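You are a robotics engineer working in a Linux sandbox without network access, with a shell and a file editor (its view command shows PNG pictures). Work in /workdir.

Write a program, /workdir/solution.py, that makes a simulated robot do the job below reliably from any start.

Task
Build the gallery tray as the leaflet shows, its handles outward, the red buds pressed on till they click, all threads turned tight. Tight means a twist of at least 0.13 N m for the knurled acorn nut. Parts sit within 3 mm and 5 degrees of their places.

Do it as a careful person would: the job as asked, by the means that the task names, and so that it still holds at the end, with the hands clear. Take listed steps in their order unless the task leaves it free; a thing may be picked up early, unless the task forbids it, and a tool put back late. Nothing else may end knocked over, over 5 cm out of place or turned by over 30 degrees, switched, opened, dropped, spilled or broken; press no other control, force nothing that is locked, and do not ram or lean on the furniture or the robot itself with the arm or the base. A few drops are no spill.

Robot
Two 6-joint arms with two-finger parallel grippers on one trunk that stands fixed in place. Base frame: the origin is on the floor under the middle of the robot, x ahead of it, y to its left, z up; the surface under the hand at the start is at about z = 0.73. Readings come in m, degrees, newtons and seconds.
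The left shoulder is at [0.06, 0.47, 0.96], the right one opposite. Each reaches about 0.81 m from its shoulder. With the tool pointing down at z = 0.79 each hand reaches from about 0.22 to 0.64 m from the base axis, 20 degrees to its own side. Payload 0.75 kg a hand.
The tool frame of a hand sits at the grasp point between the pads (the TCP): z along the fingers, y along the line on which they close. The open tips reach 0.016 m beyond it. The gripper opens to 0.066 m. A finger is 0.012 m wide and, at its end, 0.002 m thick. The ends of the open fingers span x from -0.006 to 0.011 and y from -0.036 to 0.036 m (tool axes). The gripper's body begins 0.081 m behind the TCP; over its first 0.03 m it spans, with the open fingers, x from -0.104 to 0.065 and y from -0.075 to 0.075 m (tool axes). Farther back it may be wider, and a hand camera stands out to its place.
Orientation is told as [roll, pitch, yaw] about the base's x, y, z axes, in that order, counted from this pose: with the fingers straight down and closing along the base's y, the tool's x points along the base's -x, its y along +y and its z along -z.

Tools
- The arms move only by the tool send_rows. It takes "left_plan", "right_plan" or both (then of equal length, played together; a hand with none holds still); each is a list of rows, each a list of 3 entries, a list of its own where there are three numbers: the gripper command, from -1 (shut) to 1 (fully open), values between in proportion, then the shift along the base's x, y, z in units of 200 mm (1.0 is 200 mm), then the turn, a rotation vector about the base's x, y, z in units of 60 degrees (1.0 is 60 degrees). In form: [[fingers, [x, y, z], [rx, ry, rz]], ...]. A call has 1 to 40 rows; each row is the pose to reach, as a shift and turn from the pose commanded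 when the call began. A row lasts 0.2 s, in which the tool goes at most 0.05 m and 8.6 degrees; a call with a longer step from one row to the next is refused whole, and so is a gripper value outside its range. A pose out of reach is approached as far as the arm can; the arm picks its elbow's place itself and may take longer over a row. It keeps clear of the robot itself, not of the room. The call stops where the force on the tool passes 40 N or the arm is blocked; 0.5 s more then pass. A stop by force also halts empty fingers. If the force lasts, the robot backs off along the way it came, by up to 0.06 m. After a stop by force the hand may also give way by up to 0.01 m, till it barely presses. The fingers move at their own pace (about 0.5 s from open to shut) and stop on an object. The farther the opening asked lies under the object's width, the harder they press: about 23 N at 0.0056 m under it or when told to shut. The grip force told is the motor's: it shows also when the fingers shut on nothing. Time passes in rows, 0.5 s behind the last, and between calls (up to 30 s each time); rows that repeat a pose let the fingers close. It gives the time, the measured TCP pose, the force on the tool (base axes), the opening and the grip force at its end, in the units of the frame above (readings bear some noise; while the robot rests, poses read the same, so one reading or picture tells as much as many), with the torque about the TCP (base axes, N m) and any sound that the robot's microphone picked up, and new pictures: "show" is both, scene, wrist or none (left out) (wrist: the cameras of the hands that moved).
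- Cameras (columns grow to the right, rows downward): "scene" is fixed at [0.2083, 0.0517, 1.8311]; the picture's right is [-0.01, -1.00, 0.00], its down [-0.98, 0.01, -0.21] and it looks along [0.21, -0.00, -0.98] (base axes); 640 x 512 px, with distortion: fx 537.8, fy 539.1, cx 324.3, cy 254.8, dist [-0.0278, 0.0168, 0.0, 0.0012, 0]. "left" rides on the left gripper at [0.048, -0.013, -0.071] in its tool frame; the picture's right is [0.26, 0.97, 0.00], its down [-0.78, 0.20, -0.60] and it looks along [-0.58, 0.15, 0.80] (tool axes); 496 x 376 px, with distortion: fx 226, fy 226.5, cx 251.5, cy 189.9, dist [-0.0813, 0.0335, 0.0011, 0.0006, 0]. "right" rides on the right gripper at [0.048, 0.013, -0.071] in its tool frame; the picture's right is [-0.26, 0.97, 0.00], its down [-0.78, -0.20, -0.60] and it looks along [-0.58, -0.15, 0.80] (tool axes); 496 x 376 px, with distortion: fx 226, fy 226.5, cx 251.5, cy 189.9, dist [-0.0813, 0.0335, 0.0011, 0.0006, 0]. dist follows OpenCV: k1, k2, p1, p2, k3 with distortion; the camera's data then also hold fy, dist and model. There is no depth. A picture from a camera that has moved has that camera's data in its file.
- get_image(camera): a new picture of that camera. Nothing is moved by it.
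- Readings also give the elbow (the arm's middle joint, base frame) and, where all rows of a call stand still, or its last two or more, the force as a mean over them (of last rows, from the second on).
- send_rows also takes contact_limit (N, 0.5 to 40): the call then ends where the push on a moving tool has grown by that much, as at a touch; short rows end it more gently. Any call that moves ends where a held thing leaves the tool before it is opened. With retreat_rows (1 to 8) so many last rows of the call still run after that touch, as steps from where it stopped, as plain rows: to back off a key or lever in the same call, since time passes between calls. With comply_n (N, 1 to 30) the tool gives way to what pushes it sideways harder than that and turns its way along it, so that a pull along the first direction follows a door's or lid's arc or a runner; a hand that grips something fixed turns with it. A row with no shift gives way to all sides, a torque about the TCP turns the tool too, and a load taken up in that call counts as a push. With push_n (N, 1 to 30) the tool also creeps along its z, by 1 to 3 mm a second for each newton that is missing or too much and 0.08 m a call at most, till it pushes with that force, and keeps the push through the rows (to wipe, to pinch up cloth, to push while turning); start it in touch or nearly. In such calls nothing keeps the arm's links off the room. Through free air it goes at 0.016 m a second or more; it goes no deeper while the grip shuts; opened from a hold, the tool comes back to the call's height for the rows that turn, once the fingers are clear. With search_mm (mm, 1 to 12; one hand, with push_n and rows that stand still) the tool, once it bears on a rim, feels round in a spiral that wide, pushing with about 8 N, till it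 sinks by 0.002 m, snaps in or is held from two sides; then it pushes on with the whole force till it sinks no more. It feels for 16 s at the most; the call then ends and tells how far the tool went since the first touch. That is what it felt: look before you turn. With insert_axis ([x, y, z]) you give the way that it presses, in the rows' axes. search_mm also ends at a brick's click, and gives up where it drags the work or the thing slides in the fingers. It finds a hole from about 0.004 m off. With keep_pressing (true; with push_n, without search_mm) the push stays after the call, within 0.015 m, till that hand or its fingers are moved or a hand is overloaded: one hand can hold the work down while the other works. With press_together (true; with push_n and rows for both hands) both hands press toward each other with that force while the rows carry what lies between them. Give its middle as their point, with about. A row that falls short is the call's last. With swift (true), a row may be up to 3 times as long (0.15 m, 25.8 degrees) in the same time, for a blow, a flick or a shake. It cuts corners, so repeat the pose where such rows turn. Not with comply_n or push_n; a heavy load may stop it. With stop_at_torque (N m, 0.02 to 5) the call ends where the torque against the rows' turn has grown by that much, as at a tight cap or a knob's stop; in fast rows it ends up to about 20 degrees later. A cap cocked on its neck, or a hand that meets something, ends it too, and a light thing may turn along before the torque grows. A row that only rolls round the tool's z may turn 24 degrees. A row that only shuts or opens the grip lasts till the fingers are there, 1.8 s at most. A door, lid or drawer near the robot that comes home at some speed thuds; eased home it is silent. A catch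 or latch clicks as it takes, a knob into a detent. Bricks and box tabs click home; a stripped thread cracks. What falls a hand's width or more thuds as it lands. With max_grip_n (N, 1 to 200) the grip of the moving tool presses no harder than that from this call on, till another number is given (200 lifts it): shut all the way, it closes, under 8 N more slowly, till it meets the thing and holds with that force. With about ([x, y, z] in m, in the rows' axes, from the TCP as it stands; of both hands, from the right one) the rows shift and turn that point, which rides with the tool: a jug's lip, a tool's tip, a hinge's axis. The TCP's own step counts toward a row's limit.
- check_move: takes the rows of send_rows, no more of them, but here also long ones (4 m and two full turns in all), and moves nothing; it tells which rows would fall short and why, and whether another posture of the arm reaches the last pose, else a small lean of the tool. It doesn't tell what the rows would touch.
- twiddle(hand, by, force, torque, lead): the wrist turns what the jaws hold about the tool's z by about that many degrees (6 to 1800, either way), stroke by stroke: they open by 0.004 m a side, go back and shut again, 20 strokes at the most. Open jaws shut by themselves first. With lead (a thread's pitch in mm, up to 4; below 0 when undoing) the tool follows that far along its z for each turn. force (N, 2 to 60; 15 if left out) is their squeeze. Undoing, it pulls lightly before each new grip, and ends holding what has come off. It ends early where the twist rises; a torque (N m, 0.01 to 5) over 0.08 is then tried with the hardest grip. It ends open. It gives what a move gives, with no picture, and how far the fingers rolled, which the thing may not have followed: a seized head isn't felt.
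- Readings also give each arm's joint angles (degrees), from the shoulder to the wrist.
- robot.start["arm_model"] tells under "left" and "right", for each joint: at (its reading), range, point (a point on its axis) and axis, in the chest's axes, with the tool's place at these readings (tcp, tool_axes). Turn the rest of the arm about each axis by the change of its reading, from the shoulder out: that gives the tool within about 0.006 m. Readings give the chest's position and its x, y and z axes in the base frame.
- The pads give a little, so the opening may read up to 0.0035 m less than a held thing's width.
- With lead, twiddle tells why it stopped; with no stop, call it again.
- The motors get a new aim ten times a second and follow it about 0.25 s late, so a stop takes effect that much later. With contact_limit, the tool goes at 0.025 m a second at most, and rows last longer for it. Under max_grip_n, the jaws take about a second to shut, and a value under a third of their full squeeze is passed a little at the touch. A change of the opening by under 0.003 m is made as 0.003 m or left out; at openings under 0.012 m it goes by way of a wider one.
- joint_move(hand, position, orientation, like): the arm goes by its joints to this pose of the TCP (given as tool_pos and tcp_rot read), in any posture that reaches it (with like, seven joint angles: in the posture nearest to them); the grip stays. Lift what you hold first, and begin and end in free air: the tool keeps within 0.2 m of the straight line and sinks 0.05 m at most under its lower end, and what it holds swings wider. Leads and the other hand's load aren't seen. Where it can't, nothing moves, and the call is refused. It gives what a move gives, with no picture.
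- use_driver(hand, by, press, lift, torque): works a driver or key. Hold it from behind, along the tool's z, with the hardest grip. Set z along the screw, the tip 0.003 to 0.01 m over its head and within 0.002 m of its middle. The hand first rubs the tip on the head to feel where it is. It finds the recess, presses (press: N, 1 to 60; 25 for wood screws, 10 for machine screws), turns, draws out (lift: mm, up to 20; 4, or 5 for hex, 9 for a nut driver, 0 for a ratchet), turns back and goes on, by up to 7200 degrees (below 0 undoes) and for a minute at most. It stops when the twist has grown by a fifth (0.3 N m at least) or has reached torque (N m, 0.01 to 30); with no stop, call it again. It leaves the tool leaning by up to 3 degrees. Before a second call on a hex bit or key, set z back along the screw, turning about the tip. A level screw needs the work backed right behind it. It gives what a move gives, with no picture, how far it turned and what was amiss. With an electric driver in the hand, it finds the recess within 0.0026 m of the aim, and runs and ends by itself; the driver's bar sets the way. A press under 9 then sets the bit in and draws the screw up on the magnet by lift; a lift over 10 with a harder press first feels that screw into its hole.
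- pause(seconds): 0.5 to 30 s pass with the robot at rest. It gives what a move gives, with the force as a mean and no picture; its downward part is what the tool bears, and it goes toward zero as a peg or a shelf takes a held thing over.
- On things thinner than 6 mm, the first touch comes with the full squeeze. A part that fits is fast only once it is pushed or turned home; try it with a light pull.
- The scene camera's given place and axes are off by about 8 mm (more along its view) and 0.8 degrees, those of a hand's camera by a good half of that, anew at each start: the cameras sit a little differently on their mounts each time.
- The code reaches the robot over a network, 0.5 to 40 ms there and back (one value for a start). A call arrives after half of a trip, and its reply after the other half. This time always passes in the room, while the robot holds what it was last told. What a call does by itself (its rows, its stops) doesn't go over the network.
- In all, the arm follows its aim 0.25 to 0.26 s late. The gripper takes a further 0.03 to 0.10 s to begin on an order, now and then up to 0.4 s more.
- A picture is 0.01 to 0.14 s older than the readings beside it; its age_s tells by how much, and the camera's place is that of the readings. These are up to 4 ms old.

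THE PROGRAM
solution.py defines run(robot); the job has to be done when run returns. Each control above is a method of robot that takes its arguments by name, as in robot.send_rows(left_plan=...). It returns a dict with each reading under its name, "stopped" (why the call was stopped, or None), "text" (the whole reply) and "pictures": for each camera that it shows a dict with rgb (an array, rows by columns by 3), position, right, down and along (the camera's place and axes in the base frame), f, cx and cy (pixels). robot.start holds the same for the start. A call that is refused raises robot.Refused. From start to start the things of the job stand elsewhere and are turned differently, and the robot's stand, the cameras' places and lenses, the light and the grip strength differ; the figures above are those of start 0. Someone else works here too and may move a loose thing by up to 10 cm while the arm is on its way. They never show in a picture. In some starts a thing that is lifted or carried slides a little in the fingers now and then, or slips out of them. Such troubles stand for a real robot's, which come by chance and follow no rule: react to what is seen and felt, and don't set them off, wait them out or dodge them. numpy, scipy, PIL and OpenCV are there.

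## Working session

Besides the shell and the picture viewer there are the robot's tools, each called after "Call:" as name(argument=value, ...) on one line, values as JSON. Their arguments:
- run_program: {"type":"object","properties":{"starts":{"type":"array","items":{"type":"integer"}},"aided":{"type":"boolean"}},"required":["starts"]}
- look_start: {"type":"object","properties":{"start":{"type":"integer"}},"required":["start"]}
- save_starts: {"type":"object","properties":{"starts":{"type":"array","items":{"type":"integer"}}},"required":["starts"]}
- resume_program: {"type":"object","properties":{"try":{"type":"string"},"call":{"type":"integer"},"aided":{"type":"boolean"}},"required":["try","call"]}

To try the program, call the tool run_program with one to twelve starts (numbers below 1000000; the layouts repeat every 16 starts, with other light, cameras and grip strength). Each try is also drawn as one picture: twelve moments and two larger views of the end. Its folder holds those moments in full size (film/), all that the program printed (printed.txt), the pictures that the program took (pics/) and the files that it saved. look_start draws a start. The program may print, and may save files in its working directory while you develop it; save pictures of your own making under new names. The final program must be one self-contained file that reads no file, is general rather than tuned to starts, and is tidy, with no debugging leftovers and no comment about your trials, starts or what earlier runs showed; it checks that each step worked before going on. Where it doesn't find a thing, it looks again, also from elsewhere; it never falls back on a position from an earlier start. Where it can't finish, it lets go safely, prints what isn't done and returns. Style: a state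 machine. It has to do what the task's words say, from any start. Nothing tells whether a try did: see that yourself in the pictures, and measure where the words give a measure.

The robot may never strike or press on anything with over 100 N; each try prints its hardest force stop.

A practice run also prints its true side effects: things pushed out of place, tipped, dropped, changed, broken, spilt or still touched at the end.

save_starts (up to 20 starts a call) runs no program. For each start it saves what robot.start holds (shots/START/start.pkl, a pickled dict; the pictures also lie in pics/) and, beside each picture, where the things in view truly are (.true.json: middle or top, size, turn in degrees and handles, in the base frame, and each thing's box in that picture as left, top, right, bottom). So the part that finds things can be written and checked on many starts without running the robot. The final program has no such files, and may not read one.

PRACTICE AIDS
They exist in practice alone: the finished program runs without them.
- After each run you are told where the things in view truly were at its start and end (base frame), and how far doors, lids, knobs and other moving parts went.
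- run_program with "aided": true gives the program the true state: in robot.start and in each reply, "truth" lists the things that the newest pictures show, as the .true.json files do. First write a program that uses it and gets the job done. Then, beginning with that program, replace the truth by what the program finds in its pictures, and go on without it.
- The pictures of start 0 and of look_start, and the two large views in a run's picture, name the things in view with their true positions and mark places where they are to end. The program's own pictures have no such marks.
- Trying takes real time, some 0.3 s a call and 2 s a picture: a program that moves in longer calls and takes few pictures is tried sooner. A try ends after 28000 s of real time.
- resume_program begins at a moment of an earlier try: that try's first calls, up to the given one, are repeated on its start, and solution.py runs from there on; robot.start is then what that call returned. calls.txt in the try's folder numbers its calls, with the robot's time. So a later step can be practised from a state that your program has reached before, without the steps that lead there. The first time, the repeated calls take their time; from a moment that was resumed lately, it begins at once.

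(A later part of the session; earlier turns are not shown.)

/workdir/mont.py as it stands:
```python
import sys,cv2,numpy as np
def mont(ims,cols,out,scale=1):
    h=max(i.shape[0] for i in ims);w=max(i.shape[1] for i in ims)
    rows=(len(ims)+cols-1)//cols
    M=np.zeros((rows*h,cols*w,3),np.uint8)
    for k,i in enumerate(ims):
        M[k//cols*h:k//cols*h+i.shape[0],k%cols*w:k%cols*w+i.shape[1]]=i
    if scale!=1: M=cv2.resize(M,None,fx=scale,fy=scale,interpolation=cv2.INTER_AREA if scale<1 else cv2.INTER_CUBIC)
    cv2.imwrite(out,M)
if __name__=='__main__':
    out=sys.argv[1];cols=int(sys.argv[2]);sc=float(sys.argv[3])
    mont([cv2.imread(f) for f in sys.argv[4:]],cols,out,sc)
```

```bash
cd /workdir; cat src/f_plan.py
```

```text
# ---------------------------------------------------------------- planning

Grip = namedtuple('Grip', 'cost R p pad closing width hold')
TIP = np.array([4.2, 0, 16.2]) * MM
# Large parts: where they are pinched (mm), along which own axis, how wide they are there and the fingers open (mm).
PINCHES = {
    'frame': [((0, 72 * s, 45), 1, 5.2, 22) for s in (1, -1)],
    'plate': [((0, 91.5 * s, 2.6), 1, 2.1, 14) for s in (1, -1)] + [((131.5 * s, 0, 3.5), 0, 2.1, 16) for s in (1, -1)],
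    'rail': [((0, 71.8 * s, 1), 1, 14.6, 26) for s in (1, -1)] + [((114.6 * s, 0, 1), 0, 20.4, 32) for s in (1, -1)],
    'handle': [((0, 0, 1.5), 0, 19.2, 25.5)] + [((0, 42 * s, 1.5), 0, 19.2, 28) for s in (1, -1)],
}
# Heavy parts: the least and the most (degrees) by which they droop from the pinch, as the grip is strong or weak.
DROOP = {'frame': (4, 9), 'plate': (1, 23), 'rail': (0, 2)}
# Small parts: the height on their axis (mm) that meets this point of the pads (tool axes, mm), to move or to mount them.
MOVING_HOLD = {'baluster': (15, (4.5, 0, 11)), 'nut': (9, (4.5, 0, 11)), 'rosette': (4, (4.2, 0, 13)),
               'bud': (8, (4.5, 0, 11))}
MOUNTING_HOLD = {'baluster': (20, (3, 0, 11)), 'nut': (7, (.5, 0, 11)), 'rosette': (4, (4, 0, 13.3)),
                 'bud': (7, (3, 0, 11))}
RIGHTS_ITSELF = {'baluster': 18, 'nut': 28, 'rosette': 28, 'bud': 24}
# The cost of putting a thing down in the tray's way, on the rail's battens or where the rail is to be handed on.
KEEPING_FREE = {'way': 7, 'battens': 9, 'rail': 2}
STROKE = 164 * DEG
STUD_REACH = .576
LIFTING_REACH = .615
BODY_FACE = np.array([(x, y, -80) for x in (-100, -60, -20, 20, 60) for y in (-70, -25, 25, 70)]
                     + [(65, y, -59) for y in (-25, 25)]) * MM
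MAP_CORNER, MAP_STEP, MAP_SHAPE = np.array([0, -.9]), 3 * MM, (340, 620)


def gripper_gap(points, opening):
    """How far points (tool axes) stay from the fingers and from the gripper's body and camera."""
    if not len(points):
        return 1.
    x, y, z = points.T / MM
    back, out = 16.2 - z, abs(y) - opening / 2 / MM
    fingers = np.max([-back, back - 100, .94 * (-.7 - .364 * back - x), .98 * (x - 9.1 - .19 * back), -out,
                      .92 * (out - 2.05 - .433 * back)], 0)
    body = np.max([z + 81, -104 - x, x - 65, abs(y) - 75], 0)
    camera = np.max([z + 60, abs(x - 50) - 22, abs(y) - 36], 0)
    return min(fingers.min(), body.min() - 4, camera.min() - 4) * MM


def gripper_corners(opening):
    """Eight corners of the fingers, then those of the body and the camera, in the tool's axes."""
    half = opening / 2 / MM
    return np.array([(x, side * y, z) for x, y, z in (
        (-.7, half + 1, 16.2), (9.1, half + 1, 16.2), (-4, half + 6, 7), (11, half + 6, 7), (68, 75, -77),
        (-107, 75, -77), (75, 36, -56)) for side in (1, -1)]) * MM


def pointing(closing, pitch, down=-UP):
    """The tool's axes with the fingers closing along a direction and pitched about it."""
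    z = turn(closing * pitch) @ down
    return np.c_[np.cross(closing, z), closing, z]


def upright(thing):
    return tilt_of(thing.R) < 9 * DEG or thing.kind in ('baluster', 'rosette') and tilt_of(thing.R) > 171 * DEG


def room_for(thing):
    """How far from the tray a part has to lie for the fingers to get at it."""
    return (19 if thing.kind == 'handle' else 6) * MM


def drooped(R, p, pad, degrees):
    """A part's pose after it has drooped from the point where it is pinched."""
    sag = turn(unit(np.cross(UP, p - pad)) * degrees * DEG)
    return sag @ R, pad + sag @ (p - pad)


def cells_of(points):
    cells = np.clip(((points[..., :2] - MAP_CORNER) / MAP_STEP).round().astype('i4'), 0, np.array(MAP_SHAPE) - 1)
    return cells[..., 0], cells[..., 1]


def hull_of(points):
    return cv2.convexHull(np.stack(cells_of(points)[::-1], 1).astype('i4'))


def gap_map(outlines):
    """A function that tells how far points stay, seen from above, from the hulls of these sets of points."""
    free = np.ones(MAP_SHAPE, 'u1')
    for points in outlines:
        cv2.fillConvexPoly(free, hull_of(points), 0)
    gaps = cv2.distanceTransform(free, cv2.DIST_L2, 5) * MAP_STEP
    return lambda points: gaps[cells_of(points)]


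def footprint(kind, step=.02):
    """Points all over a large part's plan."""
    low, high = CLOUDS[kind].min(0), CLOUDS[kind].max(0)
    xs, ys = (np.linspace(low[k], high[k], int((high[k] - low[k]) / step) + 2) for k in (0, 1))
    return np.array([(x, y, 0) for x in xs for y in ys])


class Obstacles:
    """Points on the things that a hand has to keep clear of, and a map of their heights."""

    def __init__(self, clouds):
        self.points = np.concatenate(clouds + [np.zeros((0, 3))])
        heights = np.full(MAP_SHAPE, MAT_TOP)
        np.maximum.at(heights, cells_of(self.points), self.points[:, 2])
        self.heights = cv2.dilate(heights, np.ones((11, 11)))

    def under_body(self, Rs, ps):
        """For tool poses, how far the gripper's body stays above everything."""
        points = (BODY_FACE @ Rs.transpose(0, 2, 1)) + ps[:, None]
        return (points[..., 2] - self.heights[cells_of(points)]).min(1)


class Planner:
    """Chooses grips, places and viewpoints that are in reach and clear of everything known."""

    def __init__(self, world, builder):
        self.world, self.builder = world, builder
        self.kept_free = {}

    def mat_axes(self):
        """The mat's axes with x to the robot's right and y away from it."""
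        R = rot_z(heading(self.world.mat.R[:, 0]))
        return R if R[0, 1] > 0 else rot_z(np.pi) @ R

    def mat_grid(self, half_length, half_width, step):
        xs, ys = (np.linspace(-half, half, int(2 * half / step) + 1) for half in (half_length, half_width))
        return np.array([(x, y, 0) for x in xs for y in ys]) @ self.mat_axes().T + [*self.world.mat.p[:2], MAT_TOP]

    def span(self, p):
        """The level distance of points from the building arm's shoulder."""
        return np.linalg.norm((p - self.builder.shoulder)[..., :2], axis=-1)

    def haul(self, hand, p):
        """The shift toward its shoulder after which an arm has the strength to lift the frame from p."""
        way = (hand.shoulder - p) * [1, 1, 0]
        return unit(way) * max(norm(way) - LIFTING_REACH, 0)

    def obstacles(self, without=None):
        return Obstacles([t.cloud() for t in self.world.known() if t is not without])

    def crowding(self, R, p, width, points, wanted=6 * MM):
        """The cost of a tool pose for what it comes close to; infinite where it collides."""
        corners = gripper_corners(width) @ R.T + p
        above = corners[:, 2] - self.world.floor_at(corners, 1.5 * MM)
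        gap = gripper_gap((points[(abs(points - p) < .17).all(1)] - p) @ R, width)
        if above[8:].min() < 0 or above[:8].min() < -2 * MM or gap < min(wanted - 4 * MM, -3 * MM):
            return np.inf
        x, y, z = ((np.r_[corners, [p - .27 * R[:, 2]]] - self.world.mat.p) @ self.mat_axes()).T
        outside = max((y - BOARD[1] - .04 - .4 * z).max(), 2.4 * (abs(x).max() - BOARD[0] - .115), 0)
        return (.6 * max(wanted - gap, 0) / (6 * MM) + 2 * (gap < wanted - 5 * MM) + 50 * outside
                + .3 * max(1 - above[8:].min() / .015, 0))

    def off_the_floor(self, grip):
        """The grip, raised a little if the fingertips need that."""
        corners = gripper_corners(grip.width)[:8] @ grip.R.T + grip.p
        lift = np.clip((self.world.floor_at(corners, 1.5 * MM) + .7 * MM - corners[:, 2]).max(), 0, 3 * MM)
        return grip._replace(cost=grip.cost + 100 * lift, p=grip.p + lift * UP)

    def small_grips(self, thing, mounting):
        height, pad = (MOUNTING_HOLD if mounting else MOVING_HOLD)[thing.kind]
        hold, axis = 2 * RADIUS[thing.kind], UP if upright(thing) else thing.R[:, 2]
        at = thing.middle + axis * (height * MM - HEIGHT[thing.kind] / 2)
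        if upright(thing):
            closings = [level(angle * DEG) for angle in range(0, 360, 15)]
            pitches = (0,) if mounting else (0, 14, -14, 26, -26, 36, -36, 45, -45)
        else:
            closings = [] if mounting else [side * unit(np.cross(UP, axis)) for side in (1, -1)]
            pitches = range(-48, 49, 6)
        for closing in closings:
            for pitch in pitches:
                R = pointing(closing, pitch * DEG)
                for spare, edge, cost in ((13, 0, 0), (7, 0, .4), (7, 3.5, .8))[:2 if mounting else 3]:
                    p = at - R @ (pad - np.array([edge, 0, 0])) * MM
                    yield Grip(cost + (pitch / 80) ** 2, R, p, at, closing, hold + spare * MM, hold)
        if not mounting and abs(axis[2]) < .6 and thing.kind != 'rosette':
            hold = HEIGHT[thing.kind]
            for closing in (axis, -axis):
                for pitch in (0, 14, -14, 26, -26):
                    R = pointing(unit(closing * [1, 1, 0]), pitch * DEG)
                    yield Grip(1 + abs(pitch) / 60, R, thing.middle - R @ pad * MM, thing.middle, closing,
                               hold + 10 * MM, hold)

    def large_grips(self, thing, pinches, leans=(0,)):
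        R, p = thing.pose()
        pad = np.array([3, 0, -4]) * MM if thing.kind == 'frame' else TIP
        for place, axis, hold, width in pinches:
            at = p + R @ place * MM
            for side in (1, -1):
                for pitch in (0, 8, -8, 16, -16, 24, -24, 32, -32)[:5 if thing.kind == 'plate' else 9]:
                    for lean in leans:
                        tool = turn(unit(np.cross(UP, at - p)) * lean * DEG) @ pointing(side * R[:, axis], pitch * DEG,
                                                                                        -R[:, 2])
                        cost = (pitch / (12 if thing.kind == 'plate' else 28)) ** 2 + lean / 40
                        cost += 1.8 * (thing.kind == 'handle' and place[1] != 0 or thing.kind == 'rail' and axis == 0)
                        lift = UP * 4.9 * MM * abs(np.sin(pitch * DEG))
                        yield Grip(cost, tool, at + lift - tool @ pad, at, side * R[:, axis], width * MM, hold * MM)

    def grips(self, thing, mounting):
        if thing.kind in RADIUS:
            return self.small_grips(thing, mounting)
        return self.large_grips(thing, PINCHES[thing.kind][:2 if thing.kind == 'plate' or thing.kind == 'rail'
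                                                           and mounting else None])

    def best_pick(self, thing, hands, grips, goals):
        """The cheapest (cost, hand, grip) that can take the thing and bring it to one of the goals, or None."""
        obstacles, grips = self.obstacles(thing), list(grips)
        if not grips:
            return None
        Rs, ps = np.array([g.R for g in grips]), np.array([g.p for g in grips])
        variety = np.random.default_rng(thing.failures).random(len(grips)) * .4 * thing.failures
        options = [(cost + grip.cost, hand, grip) for hand in hands for cost, grip in zip(
            hand.effort(Rs, ps, hand.joints) + hand.effort(Rs, ps + .1 * UP) / 2 + variety, grips) if cost < np.inf]
        best, least = (np.inf,), goals.least if goals else 0
        for cost, hand, grip in sorted(options, key=lambda option: option[0]):
            if cost + least >= best[0]:
                break
            grip = self.off_the_floor(grip._replace(cost=cost))
            cost = grip.cost + self.crowding(grip.R, grip.p, grip.width, obstacles.points)
            start = hand.solve(grip.R, grip.p)
            if thing.kind == 'frame':
                cost += max(72 - hand.solve(grip.R, grip.p + .06 * UP)[2] / DEG, 0) / 14
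                cost += 10 * norm(self.haul(hand, thing.p))
            if thing.kind == 'handle':
                loop = thing.cloud()[CLOUDS['handle'][:, 2] > 10 * MM]
                cost += 600 * max(2 * MM - gripper_gap((loop - grip.p) @ grip.R, grip.width), 0)
            if cost + least < best[0]:
                if goals:
                    poses = [drooped(*thing.pose(), grip.pad, degrees) for degrees in DROOP.get(thing.kind, [0])]
                    cost += max(self.best_goal(hand, grip.R.T @ R, (p - grip.p) @ grip.R, grip.hold, goals, start,
                                               obstacles)[0] for R, p in poses)
                best = (cost, hand, grip) if cost < best[0] else best
        return best if best[0] < np.inf else None

    def best_goal(self, hand, own_R, own_p, hold, goals, start, obstacles):
        """The cheapest of the goals for a thing held like this: cost, the tool's pose and the goal's index."""
        Rs, ps, costs = goals.tool_poses(own_R, own_p)
        lowest = (Rs[:, 2] @ gripper_corners(hold)[8:].T).min(1) + ps[:, 2]
        costs, best = np.where(lowest > MAT_TOP, costs, np.inf), (np.inf, None, None, None)
        open_ = np.flatnonzero(costs < np.inf)
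        costs[open_] += hand.effort(Rs[open_], ps[open_], start)
        open_ = np.flatnonzero(costs < np.inf)
        costs[open_] += hand.effort(Rs[open_], ps[open_] + goals.rise * UP) / 2
        costs[open_] += 150 * np.maximum(4 * MM - obstacles.under_body(Rs[open_], ps[open_]), 0)
        for index in np.argsort(costs)[:40]:
            if costs[index] < best[0]:
                cost = costs[index] + self.crowding(Rs[index], ps[index], hold + goals.spare, obstacles.points,
                                                    goals.gap)
                best = (cost, Rs[index], ps[index], index) if cost < best[0] else best
        return best

    def free_places(self, thing, preference):
        """Goals for putting a thing down on the mat; preference(turn, middles) tells what each costs."""
        small, obstacles, room = thing.kind in RADIUS, self.obstacles(thing), room_for(thing)
        gap_at = gap_map([t.cloud() for t in self.world.known() if t is not thing])
        kept = [(KEEPING_FREE[name], gap_map([outline])) for name, outline in self.kept_free.items()
                if thing.kind not in ('frame', name)]
        middle = (CLOUDS[thing.kind].min(0) + CLOUDS[thing.kind].max(0)) / 2
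        spots, Rs, ps, costs = self.mat_grid(*(BOARD - .018), .02), [], [], []
        for posture, posture_cost in self.postures(thing):
            for yaw in range(0, 360, 15):
                R = rot_z(yaw * DEG) @ posture
                origins = spots - (R @ middle) * [1, 1, 0] - UP * (CLOUDS[thing.kind] @ R[2]).min()
                if small:
                    plan, width, inside = spots[:, None], .014, self.world.inside_mat(spots) - .012
                else:
                    plan, width = origins[:, None] + footprint(thing.kind) @ R.T, 0
                    feet = FEET['frame'] * .9 if thing.kind == 'rail' else FEET[thing.kind]
                    inside = self.world.inside_mat(origins[:, None] + feet @ R.T).min(1) - .006
                gap = gap_at(plan).min(1) - width
                cost = posture_cost + preference(R, spots) + 25 * np.maximum(.03 - gap, 0) + 20 * np.maximum(
                    .015 - inside, 0) + .3 * np.linalg.norm(spots - thing.p, axis=1)
                for weight, kept_gap_at in kept:
                    kept_gap = kept_gap_at(plan).min(1) - width
                    cost += weight * (kept_gap < room + 2 * MM) + 15 * np.maximum(room + .02 - kept_gap, 0)
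                if small and abs(R[2, 2]) < .3:
                    cost += self.righting_effort(R[:, 2], spots, obstacles)
                good = np.flatnonzero((gap > .007) & (inside > 0))
                ranks = np.unique((np.linspace(0, 1, 45 if small else 150) ** 2 * len(good)).astype(int))[:-1]
                good = good[np.argsort(cost[good])[ranks]]
                Rs.append(np.broadcast_to(R, (len(good), 3, 3)))
                ps.append(origins[good])
                costs.append(cost[good])
        return Goals(*map(np.concatenate, (Rs, ps, costs)), spare=(6 if thing.kind == 'handle' else 10) * MM)

    def postures(self, thing):
        """The ways up in which a thing may be put down, with their costs; a small part may lean toward the hand."""
        if thing.kind not in RADIUS:
            return [(self.mat_axes(), 0.)]
        axis, approach = thing.R[:, 2], thing.parent.R[:, 2] if thing.parent else -UP
        postures = []
        for end in (axis, -axis) if thing.kind in ('baluster', 'rosette') else (axis,):
            righting = swing(end, UP)
            relief = turn_of(swing(righting @ approach, -UP))
            tilts = [tilt for tilt in np.linspace(0, RIGHTS_ITSELF[thing.kind], 4) if tilt * DEG <= norm(relief) < 2.8]
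            postures += [(turn(unit(relief) * tilt * DEG) @ righting @ thing.R, tilt / 30) for tilt in tilts]
        if thing.kind != 'rosette' and abs(axis @ approach) < .9:
            lying = swing(axis, level(heading(axis if abs(axis[2]) < .7 else -approach * axis[2])))
            postures.append((lying @ thing.R, 2.5))
        return postures

    def righting_effort(self, axis, spots, obstacles):
        """The cost of taking a part that lies at these spots from beyond its tip, so as to stand it up."""
        costs = []
        for side in (1, -1):
            R = pointing(side * unit(np.cross(UP, axis)), side * 40 * DEG)
            ps = spots + 9 * MM * UP - R @ TIP * .7
            room = obstacles.under_body(np.broadcast_to(R, (len(ps), 3, 3)), ps)
            costs.append(self.builder.effort(R, ps) + 150 * np.maximum(6 * MM - room, 0))
        return np.minimum(np.min(costs, 0), 3)

    def handy(self, kind):
        """The preference for places from which the building arm can go on with a part."""
        def preference(R, middles):
            if kind == 'rail':
                span = np.minimum(*(self.span(middles + side * .072 * R[:, 1]) for side in (1, -1)))
            else:
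                span = self.span(middles)
            return 8 * np.maximum(span - .5, 0) + 25 * np.maximum(span - .565, 0) + 5 * np.maximum(.33 - span, 0)

        return preference

    def seat_goals(self, frame, seats):
        """Goals for mounting a part on one of these seats. A nut's lets the wrist make a whole stroke; with the
        plate, a stud ends in the finger's hollow back."""
        Rs, ps, owners = [], [], []
        for seat in seats:
            p = frame.p + frame.R @ seat.p
            turns = [frame.R @ R for R in seat.turns]
            if seat.kind in RADIUS:
                turns = [frame.R @ rot_z(yaw * DEG) @ DOWN for yaw in range(0, 360, 15)]
            if seat.kind == 'nut':
                turns = [turns[0] @ rot_z(self.builder.solve(turns[0], p)[5] - STROKE + 8 * DEG)]
            Rs, ps, owners = Rs + turns, ps + [p] * len(turns), owners + [seat] * len(turns)
        goals = Goals(Rs, ps, [seat.failures for seat in owners], seat.top - seat.p[2] + .03, 6 * MM,
                      (-12 if seat.kind == 'plate' else 1) * MM, seat.kind in RADIUS)
        goals.seats = owners
        return goals

    def plate_effort(self, R, p):
        """The cost of lowering the plate on to a frame with these axes at these places."""
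        costs = []
        for out in (R[:, 1], -R[:, 1]):
            for closing, pitch in product((out, -out), (0, 8, -8, 16, -16)):
                tools = [turn(np.cross(UP, out) * degrees * DEG) @ pointing(closing, pitch * DEG)
                         for degrees in DROOP['plate']]
                efforts = [sum(self.builder.effort(tool, p + out * .0915 + z * UP - tool @ TIP) for z in (.025, .115))
                           for tool in tools]
                costs.append(np.maximum(*efforts) + (pitch / 30) ** 2)
        return np.min(costs, 0)

    def stud_span(self, R, p):
        return self.span(p[..., None, :] + np.c_[STUDS, np.zeros(6)] * MM @ R.T).max(-1)

    def footing(self, R, p):
        return self.world.inside_mat(p[..., None, :] + FEET['frame'] @ R.T).min(-1)

    def takes_plate(self, frame):
        """Whether the frame stands on the mat, along it, where the plate can be lowered on to it."""
        R, p = frame.pose()
        others = [t.cloud() for t in self.world.loose('rail')]
        return (self.footing(R, p) > 0 and abs(R[:, 0] @ self.mat_axes()[:, 0]) > .92 and self.plate_effort(R, p) < .55
                and gap_map(others)(p + footprint('plate') @ R.T).min() > 4 * MM)

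    def blockers(self, way):
        hull = hull_of(way)
        return [t for t in self.world.loose('handle', *RADIUS) if room_for(t) / MAP_STEP > -max(
            cv2.pointPolygonTest(hull, (float(y), float(x)), True) for (y, x), in hull_of(t.cloud()))]

    def way(self, *poses):
        """The outline that the plate, with the fingers at its ends, sweeps between these poses."""
        outline = np.array([(x * a, y * b, 0) for x, y in ((137, 97), (158, 15)) for a in (1, -1) for b in (1, -1)])
        return np.concatenate([p + outline * MM @ R.T for R, p in poses])

    def staging_place(self, frame):
        """Where the frame is to take the plate."""
        if self.takes_plate(frame):
            return frame.pose()
        R, spots = self.mat_axes(), self.mat_grid(*(BOARD - .02), .02)
        gap = gap_map([t.cloud() for t in self.world.loose('plate', 'rail')])(spots[:, None] + footprint('plate') @ R.T)
        costs = 2 * self.plate_effort(R, spots) + 3 * self.stud_span(R, spots) + 40 * np.maximum(.012 - gap.min(1), 0)
        costs[(self.footing(R, spots) < 8 * MM) | (gap.min(1) <= 0)] = np.inf
        best = min(np.argsort(costs)[:40], key=lambda k: costs[k] + .35 * len(self.blockers(self.way((R, spots[k])))))
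        return R, spots[best]

    def workable(self, frame):
        return self.stud_span(*frame.pose()) < STUD_REACH and self.footing(*frame.pose()) > 0

    def building_place(self, start):
        """Where the tray is to be built: on the mat, with every stud in easy reach, and little in the way there."""
        R, spots = self.mat_axes(), self.mat_grid(*(BOARD - .02), .01)
        spans = self.stud_span(R, spots)
        costs = (15 * np.maximum(spans - .535, 0) + 100 * np.maximum(spans - .562, 0)
                 + 6 * abs((spots - start[1]) @ R[:, 1]) + 60 * np.maximum(.022 - self.footing(R, spots), 0))
        best = min(np.argsort(costs)[:50],
                   key=lambda k: costs[k] + .3 * len(self.blockers(self.way(start, (R, spots[k])))))
        return R, spots[best]

    def relay_place(self, tray):
        """The outline of the place where the right hand is to lay the rail for the left one."""
        R, spots, plan = self.mat_axes(), self.mat_grid(*(BOARD - [.115, .075]), .015), footprint('rail')
        gap_at = gap_map([self.way(tray), self.kept_free.get('battens', tray[1][None])])
        gap = gap_at(spots[:, None] + plan @ R.T).min(1)
        stretch = self.span((spots + .115 * R[:, 0]) * [1, -1, 1])
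        costs = self.handy('rail')(R, spots) + 10 * np.maximum(stretch - .56, 0) + 60 * np.maximum(.025 - gap, 0)
        outlines = {k: spots[k] + plan * 1.1 @ R.T for k in np.argsort(costs)[:40]}
        return outlines[min(outlines, key=lambda k: costs[k] + .3 * len(self.blockers(outlines[k])))]

    def viewpoint(self, hand, target, distance, lowest, sight=-UP, keep_off=np.zeros((0, 3))):
        """A tool pose that shows the target clear of the fingers, as nearly along sight as may be; or None."""
        Rs = np.array([rot_z(yaw * DEG) @ rot_y(-pitch * DEG) @ DOWN for yaw in range(0, 360, 15)
                       for pitch in (-25, -12, 0, 12, 25, 38)])
        sights = Rs @ unit(np.array([-.25, .05 * -hand.sign, .96]))
        ps = target - sights * distance - Rs @ hand.camera.own_p
        ps[:, 2] = np.maximum(ps[:, 2], lowest - (Rs[:, 2] @ gripper_corners(WIDE_OPEN).T).min(1))
        costs = hand.effort(Rs, ps, hand.joints) + 1.2 * np.linalg.norm(sights - sight, axis=1)
        costs[abs((ps - self.world.mat.p) @ self.mat_axes()[:, 0]) > BOARD[0]] = np.inf
        for index in np.argsort(costs)[:60]:
            R, p = Rs[index], ps[index]
            if costs[index] < np.inf and gripper_gap((keep_off - p) @ R, WIDE_OPEN) > .04 and self.crowding(
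                    R, p, WIDE_OPEN, keep_off[:0]) < .5:
                return R, p
        return None


class Goals:
    """Poses at which a carried thing may end, with their costs. rise is how far above them it must get too,
    spare how much wider the fingers open there, gap the room that they should have."""

    def __init__(self, Rs, ps, costs, rise=.1, spare=10 * MM, gap=6 * MM, of_tool=False):
        self.Rs, self.ps, self.costs = np.array(Rs), np.array(ps), np.array(costs, float)
        self.rise, self.spare, self.gap, self.of_tool = rise, spare, gap, of_tool
        self.least = self.costs.min(initial=np.inf)

    def tool_poses(self, own_R, own_p):
        Rs = self.Rs if self.of_tool else self.Rs @ own_R.T
        return Rs, self.ps - Rs @ own_p, self.costs


class Seat:
    """The place of one part on the frame (its axes, mm), with the part's own holes and the studs' height there."""

    def __init__(self, kind, at, height, turns=(0,), holes=((0, 0),)):
        self.kind, self.p, self.turns = kind, np.array([*at, height]) * MM, [rot_z(a * DEG) for a in turns]
        self.holes = np.c_[holes, np.zeros(len(holes))] * MM
        self.top = (75.6 if at in MIDDLE_STUDS else 78) * MM
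        self.part, self.fast, self.failures = None, kind not in ('nut', 'bud'), 0
        self.unchecked, self.turned, self.firm_strokes = False, 0., 0

    @property
    def done(self):
        return bool(self.part) and self.fast


def tray_seats():
    return ([Seat('plate', (0, 0), 22, (0, 180), STUDS)] + [Seat('baluster', at, 24.2) for at in STUDS]
            + [Seat('rail', (0, 0), 54, (0, 180), STUDS)]
            + [Seat('handle', (x, 0), 62, (yaw,), ((0, 45), (0, -45))) for x, yaw in ((112, 0), (-112, 180))]
            + [Seat('nut', at, 70) for at in CORNER_STUDS] + [Seat('rosette', at, 62) for at in MIDDLE_STUDS]
            + [Seat('bud', at, 70) for at in MIDDLE_STUDS])
```

```bash
cd /workdir; rm -f v/m.png; M=o W=4 python sv.py 038_start45 352 409 411 417 421 430 432 440; ls v/m.png
```

```text
v/m.png
```

```bash
cd /workdir; cat src/d_world.py
```

```text
# ---------------------------------------------------------------- what is where

def doubt(sideways, upward, tilt, yaw):
    """A pose's covariance in the base's axes from spreads in mm and degrees."""
    return np.diag(np.array([sideways * MM, sideways * MM, upward * MM, tilt * DEG, tilt * DEG, yaw * DEG]) ** 2)


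def carried(jacobian, lever):
    """The Jacobian of a pose that rides on another at this lever."""
    return np.r_[jacobian[:3] - skew(lever) @ jacobian[3:], jacobian[3:]]


def doubt_about(axes, lever, shifts, turns):
    """The covariance of a pose that may shift (mm) along these axes and turn (degrees) about a point at -lever."""
    J = carried(np.kron(np.eye(2), axes), lever) * np.r_[np.array(shifts) * MM, np.array(turns) * DEG]
    return J @ J.T


class Thing:
    """A rigid thing whose pose is held relative to its parent: the base (None), a hand or the frame."""

    def __init__(self, world, kind, R, p, covariance, parent=None):
        self.world, self.kind, self.slots = world, kind, world.take_slots(6)
        self.lost, self.failures, self.misfits = False, 0, 0
        self.put(R, p, covariance, parent)

    def put(self, R, p, covariance, parent=None):
        base_R, base_p = parent.pose() if parent else (np.eye(3), np.zeros(3))
        self.parent, self.own_R, self.own_p = parent, base_R.T @ R, (p - base_p) @ base_R
        self.world.covariance[self.slots] = self.world.covariance[:, self.slots] = 0
        self.loosen(covariance)

    def loosen(self, covariance):
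        axes = np.kron(np.eye(2), self.parent.R if self.parent else np.eye(3))
        self.world.covariance[np.ix_(self.slots, self.slots)] += axes.T @ covariance @ axes

    def pose(self):
        if not self.parent:
            return self.own_R, self.own_p
        R, p = self.parent.pose()
        return R @ self.own_R, p + R @ self.own_p

    @property
    def R(self):
        return self.pose()[0]

    @property
    def p(self):
        return self.pose()[1]

    @property
    def middle(self):
        R, p = self.pose()
        return p + R[:, 2] * HEIGHT.get(self.kind, 0) / 2

    def model(self):
        return (self.kind, *self.pose())

    def cloud(self):
        R, p = self.pose()
        return CLOUDS[self.kind] @ R.T + p

    def jacobian(self):
        if self.parent:
            R = self.parent.R
            J = carried(self.parent.jacobian(), R @ self.own_p)
        else:
            R, J = np.eye(3), np.zeros((6, len(self.world.covariance)))
        J[:, self.slots] += np.kron(np.eye(2), R)
        return J

    def correct(self, change):
        self.own_p, self.own_R = self.own_p + change[:3], turn(change[3:]) @ self.own_R


class World:
    """One Kalman filter over the arms' errors, the cameras' mounts and the poses of all things."""

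    def __init__(self):
        self.covariance, self.corrected = np.zeros((300, 300)), np.zeros(300)
        self.free_slots = list(range(300))
        self.hands, self.things, self.mat, self.last_seen = [], [], None, {}

    def take_slots(self, count):
        taken, self.free_slots = self.free_slots[:count], self.free_slots[count:]
        return taken

    def add(self, kind, R, p, covariance):
        self.things.append(Thing(self, kind, R, p, covariance))
        return self.things[-1]

    def forget(self, thing):
        if thing.kind in RADIUS or thing.kind == 'handle':
            if thing in self.things:
                self.things.remove(thing)
                self.free_slots += thing.slots
        thing.lost, thing.misfits, self.last_seen[thing.kind] = True, 0, thing.p
        if thing.parent in self.hands:
            thing.put(*thing.pose(), doubt(0, 0, 0, 0))

    def known(self, *kinds):
        return [t for t in self.things if (t.kind in kinds or not kinds) and not t.lost
                and not (t.parent and t.parent.lost)]

    def loose(self, *kinds):
        return [t for t in self.known(*kinds) if not t.parent]

    def inside_mat(self, p):
        """How far points lie within the mat's edges."""
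        return (BOARD - abs((p - self.mat.p) @ self.mat.R)[..., :2]).min(-1)

    def floor_at(self, p, margin=0.):
        """The height of the plate, the mat or the table under points; plate and mat count as wider by margin."""
        floor = np.where(self.inside_mat(p) > -margin, MAT_TOP, TABLE_TOP)
        for plate in self.known('plate'):
            if plate.parent not in self.hands:
                own = (p - plate.p) @ plate.R
                height = plate.p[2] + own[..., :2] @ plate.R[2, :2] + 2.2 * MM
                within = (np.array([.132, .092]) - abs(own[..., :2])).min(-1)
                floor = np.where(within > np.where(p[..., 2] > height - .01, -margin, .009), height, floor)
        return floor

    def ground(self, points):
        """The height of the mat or the table if all these points are over the one or the other."""
        inside = self.inside_mat(points)
        return MAT_TOP if inside.min() > 0 else TABLE_TOP if inside.max() < -2 * MM else np.inf

    def rest(self, thing):
        """If the thing stands or lies wholly on the mat or on the table, it has a resting tilt and that height."""
        R, p = thing.pose()
        floor, J = self.ground(FEET[thing.kind] @ R.T + p), thing.jacobian()
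        height, tilt = {'baluster': (5, 26), 'nut': (5, 28), 'bud': (5, 28), 'rosette': (3, 12)}.get(thing.kind, (3, 3))
        if abs(p[2] - floor) < height * MM and tilt_of(R) < tilt * DEG:
            information = np.diag([(.3 * MM) ** -2] + [((.6 if thing.kind in RADIUS else .1) * DEG) ** -2] * 2)
            self.measure(J[2:5], information, information @ [floor - p[2], *np.cross(R[:, 2], UP)[:2]])
        elif thing.kind in ('baluster', 'nut', 'bud'):
            cloud = thing.cloud()
            lowest = cloud[cloud[:, 2].argmin()]
            drop = lowest[2] - self.ground(np.array([thing.middle + side * .008 * R[:, 2] for side in (1, -1)]))
            lean = min(np.array(RESTING_TILTS[thing.kind]) * DEG - tilt_of(R), key=abs)
            if abs(drop) < 7 * MM and abs(lean) < 17 * DEG:
                rows = np.array([carried(J, lowest - p)[2], unit(np.cross(UP, R[:, 2])) @ J[3:]])
                information = np.diag([(1 * MM) ** -2, ((3 if thing.kind == 'baluster' else 8) * DEG) ** -2])
                self.measure(rows, information, information @ [-drop, lean])

    def measure(self, J, information, pull):
        cross = self.covariance @ J.T
        gain = cross @ np.linalg.inv(np.eye(len(J)) + information @ J @ cross)
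        self.covariance -= gain @ information @ cross.T
        self.covariance = (self.covariance + self.covariance.T) / 2
        self.correct(gain @ pull)

    def correct(self, change):
        self.corrected += change
        for node in self.hands + [h.camera for h in self.hands] + self.things + [self.mat] * bool(self.mat):
            node.correct(change[node.slots])

    @contextmanager
    def looking_back(self):
        """Afterwards the hands stand again as they do now, whichever earlier views were entered."""
        now = [(hand, hand.joints, hand.opening) for hand in self.hands]
        try:
            yield
        finally:
            for hand, joints, opening in now:
                hand.stand_at(joints, opening)

    def enter(self, view):
        """Sets the view's hand as it stood when the picture was taken."""
        view.hand.stand_at(view.joints, view.opening)
        view.R, view.eye = view.hand.camera.pose()

    def models(self, view, without=None):
        things = [t for t in self.known() + view.hand.fingers if t is not without]
        return [t.model() for t in things if t.kind not in RADIUS or view.shows(t.middle, -60)]

    def relative(self, view, thing):
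        """The Jacobian and the covariance of a thing's pose as the camera sees it."""
        J = thing.jacobian() - carried(view.hand.camera.jacobian(), thing.p - view.eye)
        return J, J @ self.covariance @ J.T + doubt(.03, .03, .02, .02)

    def of_tray(self, thing):
        return isinstance(thing.parent, Thing) or thing.kind == 'frame' and not thing.parent

    def track(self, view, thing):
        """Measures a known thing in the view; follows it if it was nudged and forgets it if it is gone."""
        view.R, view.eye = view.hand.camera.pose()
        small, fixed = thing.kind in RADIUS, thing is self.mat or thing in view.hand.fingers
        J, spread = self.relative(view, thing)
        setting = self.models(view, thing), .33 if small else .5, bool(thing.parent)
        fit = Fit(view, thing.model(), spread, *setting)
        if not fit.size:
            return fit
        if (fit.share < .6 or fit.strain > 22) and not fixed and not self.of_tray(thing):
            nudge = doubt(4, 3, 12, 20) if small else doubt(4, 4, 5, 3) if thing.parent else doubt(6, .5, .4, 3)
            second = Fit(view, thing.model(), spread + nudge, *setting)
            better = second.share > max(.6, fit.share + (.12 if fit.strain < 22 else -.05))
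            if better and second.size > (8 if small else 20):
                thing.loosen(nudge)
                fit = second
            fit.present = max(fit.present, second.present if second.share > .45 else 0)
        fit.taken = fit.share > .5 and fit.strain < 40
        if fit.taken:
            self.measure(J, fit.information, fit.pull)
        elif small and not thing.parent and view.misses(thing.cloud()):
            self.forget(thing)
        return fit

    def track_tray(self, view, frame):
        """Measures frame, plate and rail; takes them to have been nudged if, together, they then fit much better."""
        members = [t for kind in LARGE[:3] for t in self.known(kind) if frame in (t, t.parent)]
        covariance, corrected = self.covariance.copy(), self.corrected.copy()

        def attempt(nudge):
            self.correct(corrected - self.corrected)
            self.covariance = covariance.copy()
            frame.loosen(nudge)
            fits = {t: self.track(view, t) for t in members}
            size = sum(fit.size for fit in fits.values())
            return sum(fit.size * fit.share * (fit.strain < 40) for fit in fits.values()) / (size + 1e-9), size, fits

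        nudges = doubt(0, 0, 0, 0), doubt(1.3, .2, .1, .5), doubt(6, .5, .4, 3)
        share, size, fits = attempt(nudges[0])
        if share > .58 or size < 40:
            return fits
        shares = [max(share, .4)] + [attempt(nudge)[0] - margin for nudge, margin in zip(nudges[1:], (.07, .17))]
        return attempt(nudges[np.argmax(shares)])[2]

    def judge(self, thing, fits):
        """Forgets a large part if its place is bare, or if view after view disagrees with it and all that it bears."""
        fits = [fit for t, fit in fits.items() if thing in (t, t.parent) and t.kind not in RADIUS]
        size, agreeing, bare = np.sum([[f.size, f.size * f.share, f.size * f.bare] for f in fits] + [[0, 0, 0]], 0)
        if size > (45 if thing.kind == 'handle' else 90):
            thing.misfits = 0 if agreeing > .45 * size else thing.misfits + (agreeing < .3 * size)
            if agreeing < .25 * size and bare > .55 * size or thing.misfits > 2:
                self.forget(thing)

    def observe(self, view):
        """Takes in all that a view shows; returns the fit of each thing in it."""
        self.enter(view)
        fits = {thing: self.track(view, thing) for thing in view.hand.fingers + [self.mat]}
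        for frame in self.loose('frame'):
            fits.update(self.track_tray(view, frame))
        for thing in sorted(self.known(), key=lambda t: (t.parent is view.hand, (*LARGE, t.kind).index(t.kind))):
            if thing not in fits and (thing.kind not in RADIUS or view.shows(thing.middle, -10)):
                fits[thing] = self.track(view, thing)
        self.enter(view)
        if not any(hand.held and hand.held.kind in LARGE[:3] for hand in self.hands):
            for thing in self.loose(*LARGE):
                self.judge(thing, fits)
        for thing in self.loose(*RADIUS):
            if thing in fits and fits[thing].size and fits[thing].share < .85 and norm(thing.p - view.eye) < .26:
                self.reconsider(view, thing)
        for kind in RADIUS:
            self.spot(view, kind)
        for thing in self.loose(*FEET):
            self.rest(thing)
        return {t: fit for t, fit in fits.items() if fit.size}

    def resting_poses(self, kind, eye, ray):
        """The poses, with their doubts, in which a small part whose middle lies on this ray may rest."""
        def at_height(z):
            return eye + ray * (z - eye[2]) / ray[2]

        floors = {round(float(self.floor_at(at_height(MAT_TOP + z * MM), margin * MM)), 3)
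                  for z, margin in ((8, -10), (8, 10), (32, -5))}
        spread = doubt(3, 1.5 * len(floors), 5 * len(floors), 12)
        axes = [UP] + [np.sin(tilt * DEG) * level(angle * DEG) + np.cos(tilt * DEG) * UP
                       for tilt in RESTING_TILTS[kind]
                       for angle in range(0, 180 if tilt == 90 and kind in ('baluster', 'rosette') else 360, 30)]
        for axis in axes:
            R = swing(UP, axis)
            rise = -((CLOUDS[kind] - UP * HEIGHT[kind] / 2) @ R[2]).min()
            for floor in floors:
                yield R, at_height(floor + rise) - axis * HEIGHT[kind] / 2, spread

    def guess(self, view, kind, pixel, others, rival=None):
        """The best pose of a small part near this pixel, with its doubt; None if none fits or beats the rival."""
        ray = view.rays(pixel)[0]
        distance = (MAT_TOP + 8 * MM - view.eye[2]) / min(ray[2], -1e-3)
        if not .05 < distance < .36 or self.inside_mat(view.eye + ray * distance) < -.14:
            return None
        half = int(view.focal[0] / 2 * .017 / distance / (ray @ view.R[:, 2]) ** 1.5) + 2
        slide = half // 2
        cells = np.round((pixel - .5) / 2).astype(int) + np.stack(np.meshgrid(*[np.arange(-half - slide,
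                                                                                         half + slide + 1)] * 2), -1)
        held = np.clip(cells, 0, view.size // 2 - 1)
        rays = view.rays(cells * 2 + .5).reshape(*cells.shape[:2], 3)
        chances = view.chances[:, held[..., 1], held[..., 0]]
        small = [m for m in others if m[0] in RADIUS]
        hidden = (cells != held).any(-1) | (cast(small, view.eye, rays.reshape(-1, 3))[2] >= 0).reshape(cells.shape[:2])
        classes, own = CLASSES[kind] + [HOLE], chances[CLASSES[kind]].sum(0)
        gains = np.stack([np.where(hidden, -.3, np.log((chances[c] + .15 * own + .7 * chances[FINGER] + .03)
                                                       / (1.03 - own - .5 * chances[HOLE]))) for c in classes], -1)

        def painted(R, p, window):
            met = cast([(kind, R, p)], view.eye, window.reshape(-1, 3))[1].reshape(window.shape[:2])
            return (met[..., None] == classes).astype('f4')

        ranked = []
        for R, p, spread in self.resting_poses(kind, view.eye, ray):
            scores = cv2.matchTemplate(gains.astype('f4'), painted(R, p, rays[slide:-slide, slide:-slide]),
                                       cv2.TM_CCORR)
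            row, column = np.unravel_index(scores.argmax(), scores.shape)
            before, after = rays[half + slide, half + slide], rays[half + row, half + column]
            drop = p[2] + R[2, 2] * HEIGHT[kind] / 2 - view.eye[2]
            ranked.append((scores.max(), R, p + drop * (after / after[2] - before / before[2]), spread))
        ranked.sort(key=lambda entry: -entry[0])
        best, result = (painted(*rival, rays) * gains).sum() * 1.04 if rival else 0, None
        for _, R, p, spread in ranked[:3]:
            fit = Fit(view, (kind, R, p), spread, others)
            score = (painted(fit.R, fit.p, rays) * gains).sum() - fit.strain * 2
            way = fit.p + fit.R[:, 2] * HEIGHT[kind] / 2 - view.eye
            covered = cast([m for m in others if m[0] in LARGE], view.eye, unit(way)[None])[0][0] < norm(way) - .01
            if fit.share > .6 and fit.size > 9 and score > max(best, 0) and not covered:
                best, result = score, (fit.R, fit.p, spread)
        return result

    def reconsider(self, view, thing):
        better = self.guess(view, thing.kind, view.project(thing.middle), self.models(view, thing), thing.pose())
        if better:
            thing.put(*better)
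            self.track(view, thing)

    def spot(self, view, kind):
        """Adds the small parts of this kind that the view shows and no known thing explains."""
        mask = np.isin(view.labels, CLASSES[kind])
        mask |= (view.labels == HOLE) & (cv2.dilate(mask.astype('u1'), np.ones((7, 7))) > 0)
        for _ in range(8):
            if len(rows) < 20:
                return
            explaining = [t.model() for t in self.known('handle', *RADIUS)]
            mask[rows, columns] = cast(explaining, view.eye, view.rays(np.c_[columns, rows] * 2 + .5))[2] < 0
            depth = cv2.GaussianBlur(cv2.distanceTransform(np.pad(mask, 1).astype('u1'), cv2.DIST_L2, 3), (0, 0), 1.5)
            if depth.max() < 1.6:
                return
            row, column = np.array(np.unravel_index(depth.argmax(), depth.shape)) - 1
            found = self.guess(view, kind, np.array([column, row]) * 2 + .5, self.models(view))
            if found and len(self.free_slots) > 30:
                middle = found[1] + found[0][:, 2] * HEIGHT[kind] / 2
                for old in self.loose(*RADIUS):
                    if norm(old.middle - middle) < 12 * MM:
                        self.forget(old)
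                self.track(view, self.add(kind, *found))
            rows, columns = np.ogrid[:mask.shape[0], :mask.shape[1]]
            mask &= np.hypot(rows - row, columns - column) > 1.5 * depth.max() + 1

    def plan_view(self, views, layers, step):
        """For each (class, height) a map from above, over all views: 1 where it shows, -1 where it doesn't."""
        x, y = np.meshgrid(np.arange(.05, .9, step), np.arange(-.75, .85, step), indexing='ij')
        maps = []
        for wanted, height in layers:
            points, total, weight = np.stack([x, y, np.full(x.shape, height)], -1), 0, .15
            for view in views:
                self.enter(view)
                cells = ((view.project(points) - .5) / 2).astype('f4')
                against = view.chances[OTHER] + (wanted != MAT) * view.chances[MAT]
                near = view.shows(points) * np.minimum(.3 / np.linalg.norm(points - view.eye, axis=-1), 1) ** 4
                pro, contra = (cv2.remap(m, cells, None, cv2.INTER_LINEAR) for m in (view.chances[wanted], against))
                total, weight = total + near * (pro - contra), weight + near * (pro + contra)
            maps.append(total / weight)
        return np.dstack(maps).astype('f4'), np.array([x[0, 0], y[0, 0]])

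    def match(self, kind, views, layers, floor, step, yaws):
        """The level pose at which a large part fits the views best, and the share of it that they confirm."""
        evidence, corner = self.plan_view(views, [(c, floor + z) for c, z in layers], step)
        for thing in self.known(kind):
            for x, y in (thing.cloud()[:, :2] - corner) / step:
                cv2.circle(evidence, (int(y), int(x)), 2, (0,) * 4, -1)
        half = int(np.linalg.norm(CLOUDS[kind][:, :2], axis=1).max() / step) + 1
        x, y = np.mgrid[-half:half + 1, -half:half + 1] * step
        rays = unit(np.c_[x.ravel(), y.ravel(), np.full(x.size, -3.)])
        met = cast([(kind, np.eye(3), np.zeros(3))], 3 * UP, rays)[1].reshape(x.shape)
        stencil = (met[..., None] == [c for c, _ in layers]).astype('f4')
        evidence, best = np.pad(evidence, ((half, half), (half, half), (0, 0))), (-1,)
        for yaw in yaws:
            turned = cv2.warpAffine(stencil, cv2.getRotationMatrix2D((half, half), yaw, 1), x.shape)
            scores = cv2.matchTemplate(evidence, turned.reshape(stencil.shape), cv2.TM_CCORR) / stencil.sum()
            if scores.max() > best[0]:
                best = scores.max(), rot_z(yaw * DEG), np.r_[
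                    corner + step * np.array(np.unravel_index(scores.argmax(), scores.shape)), floor]
        return best

    def calibrate(self, views):
        """Finds the mat and the large parts in the first views and, by them, the errors of arms and cameras."""
        score, R, p = self.match('mat', views, [(MAT, 0)], MAT_TOP, 8 * MM, range(0, 180, 3))
        if score < .25:
            return False
        self.mat = Thing(self, 'mat', R, p, doubt(20, .1, .03, 2))
        start = self.covariance.copy()
        lasting = [slot for hand in self.hands for slot in hand.slots[:9] + hand.camera.slots]
        for round_ in range(6):
            if round_ >= 3:
                self.locate_missing(views)
            self.covariance = start.copy()
            for thing in self.things:
                thing.loosen(doubt(6, 4, 2.5, 2))
            drift = np.linalg.solve(start[np.ix_(lasting, lasting)], self.corrected[lasting])
            for view in views:
                self.enter(view)
                for thing in view.hand.fingers + [self.mat] + self.known():
                    self.track(view, thing)
            self.correct(-self.covariance[:, lasting] @ drift)
        return True

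    def locate_missing(self, views):
        for kind in LARGE:
            while sum(t.kind == kind and not t.lost for t in self.things) < COUNT[kind] and self.locate(kind, views):
                pass

    def locate(self, kind, views):
        """Looks in the views for a large part that isn't known; returns whether it found one."""
        layers = {'frame': [(FRAME_TOP, 22 * MM)], 'plate': [(FLOOR, 2.5 * MM)], 'rail': [(RAIL_TOP, 12 * MM)],
                  'handle': [(HANDLE_TOP, 8 * MM), (LOOP, 23 * MM)]}[kind]
        yaws = range(0, 360, 8) if kind == 'handle' else range(0, 180, 4)
        old = next((t for t in self.things if t.kind == kind and t.lost), None)
        load = [t for t in self.things if t.kind == 'plate' and old and t.parent is old]
        if load:
            score, R, p = self.match('plate', views, [(FLOOR, 24 * MM)], MAT_TOP, 3 * MM, yaws)
            R = R if R[:, 0] @ old.R[:, 0] > 0 else rot_z(np.pi) @ R
        else:
            floors = [MAT_TOP] + [MAT_TOP + .025, MAT_TOP + .05, MAT_TOP + .075] * bool(old)
            score, R, p = max((self.match(kind, views, layers, floor, 3 * MM, yaws) for floor in floors),
                              key=lambda found: found[0])
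        if score < .2:
            return False
        spread = doubt(6, 8, 5, 3) if old else doubt(4, 4, 4 if kind == 'handle' else 2.5, 3)
        thing = old or self.add(kind, R, p, spread)
        thing.lost = False
        for _ in range(2):
            thing.put(R, p, spread)
            fits = []
            for view in sorted(views, key=lambda v: norm(v.eye - p)):
                self.enter(view)
                fits += [self.track(view, t) for t in load + [thing]]
            R, p = thing.pose()
        if sum(f.size * f.share for f in fits) < max(.5 * sum(f.size for f in fits), 40):
            self.forget(thing)
        return not thing.lost
```

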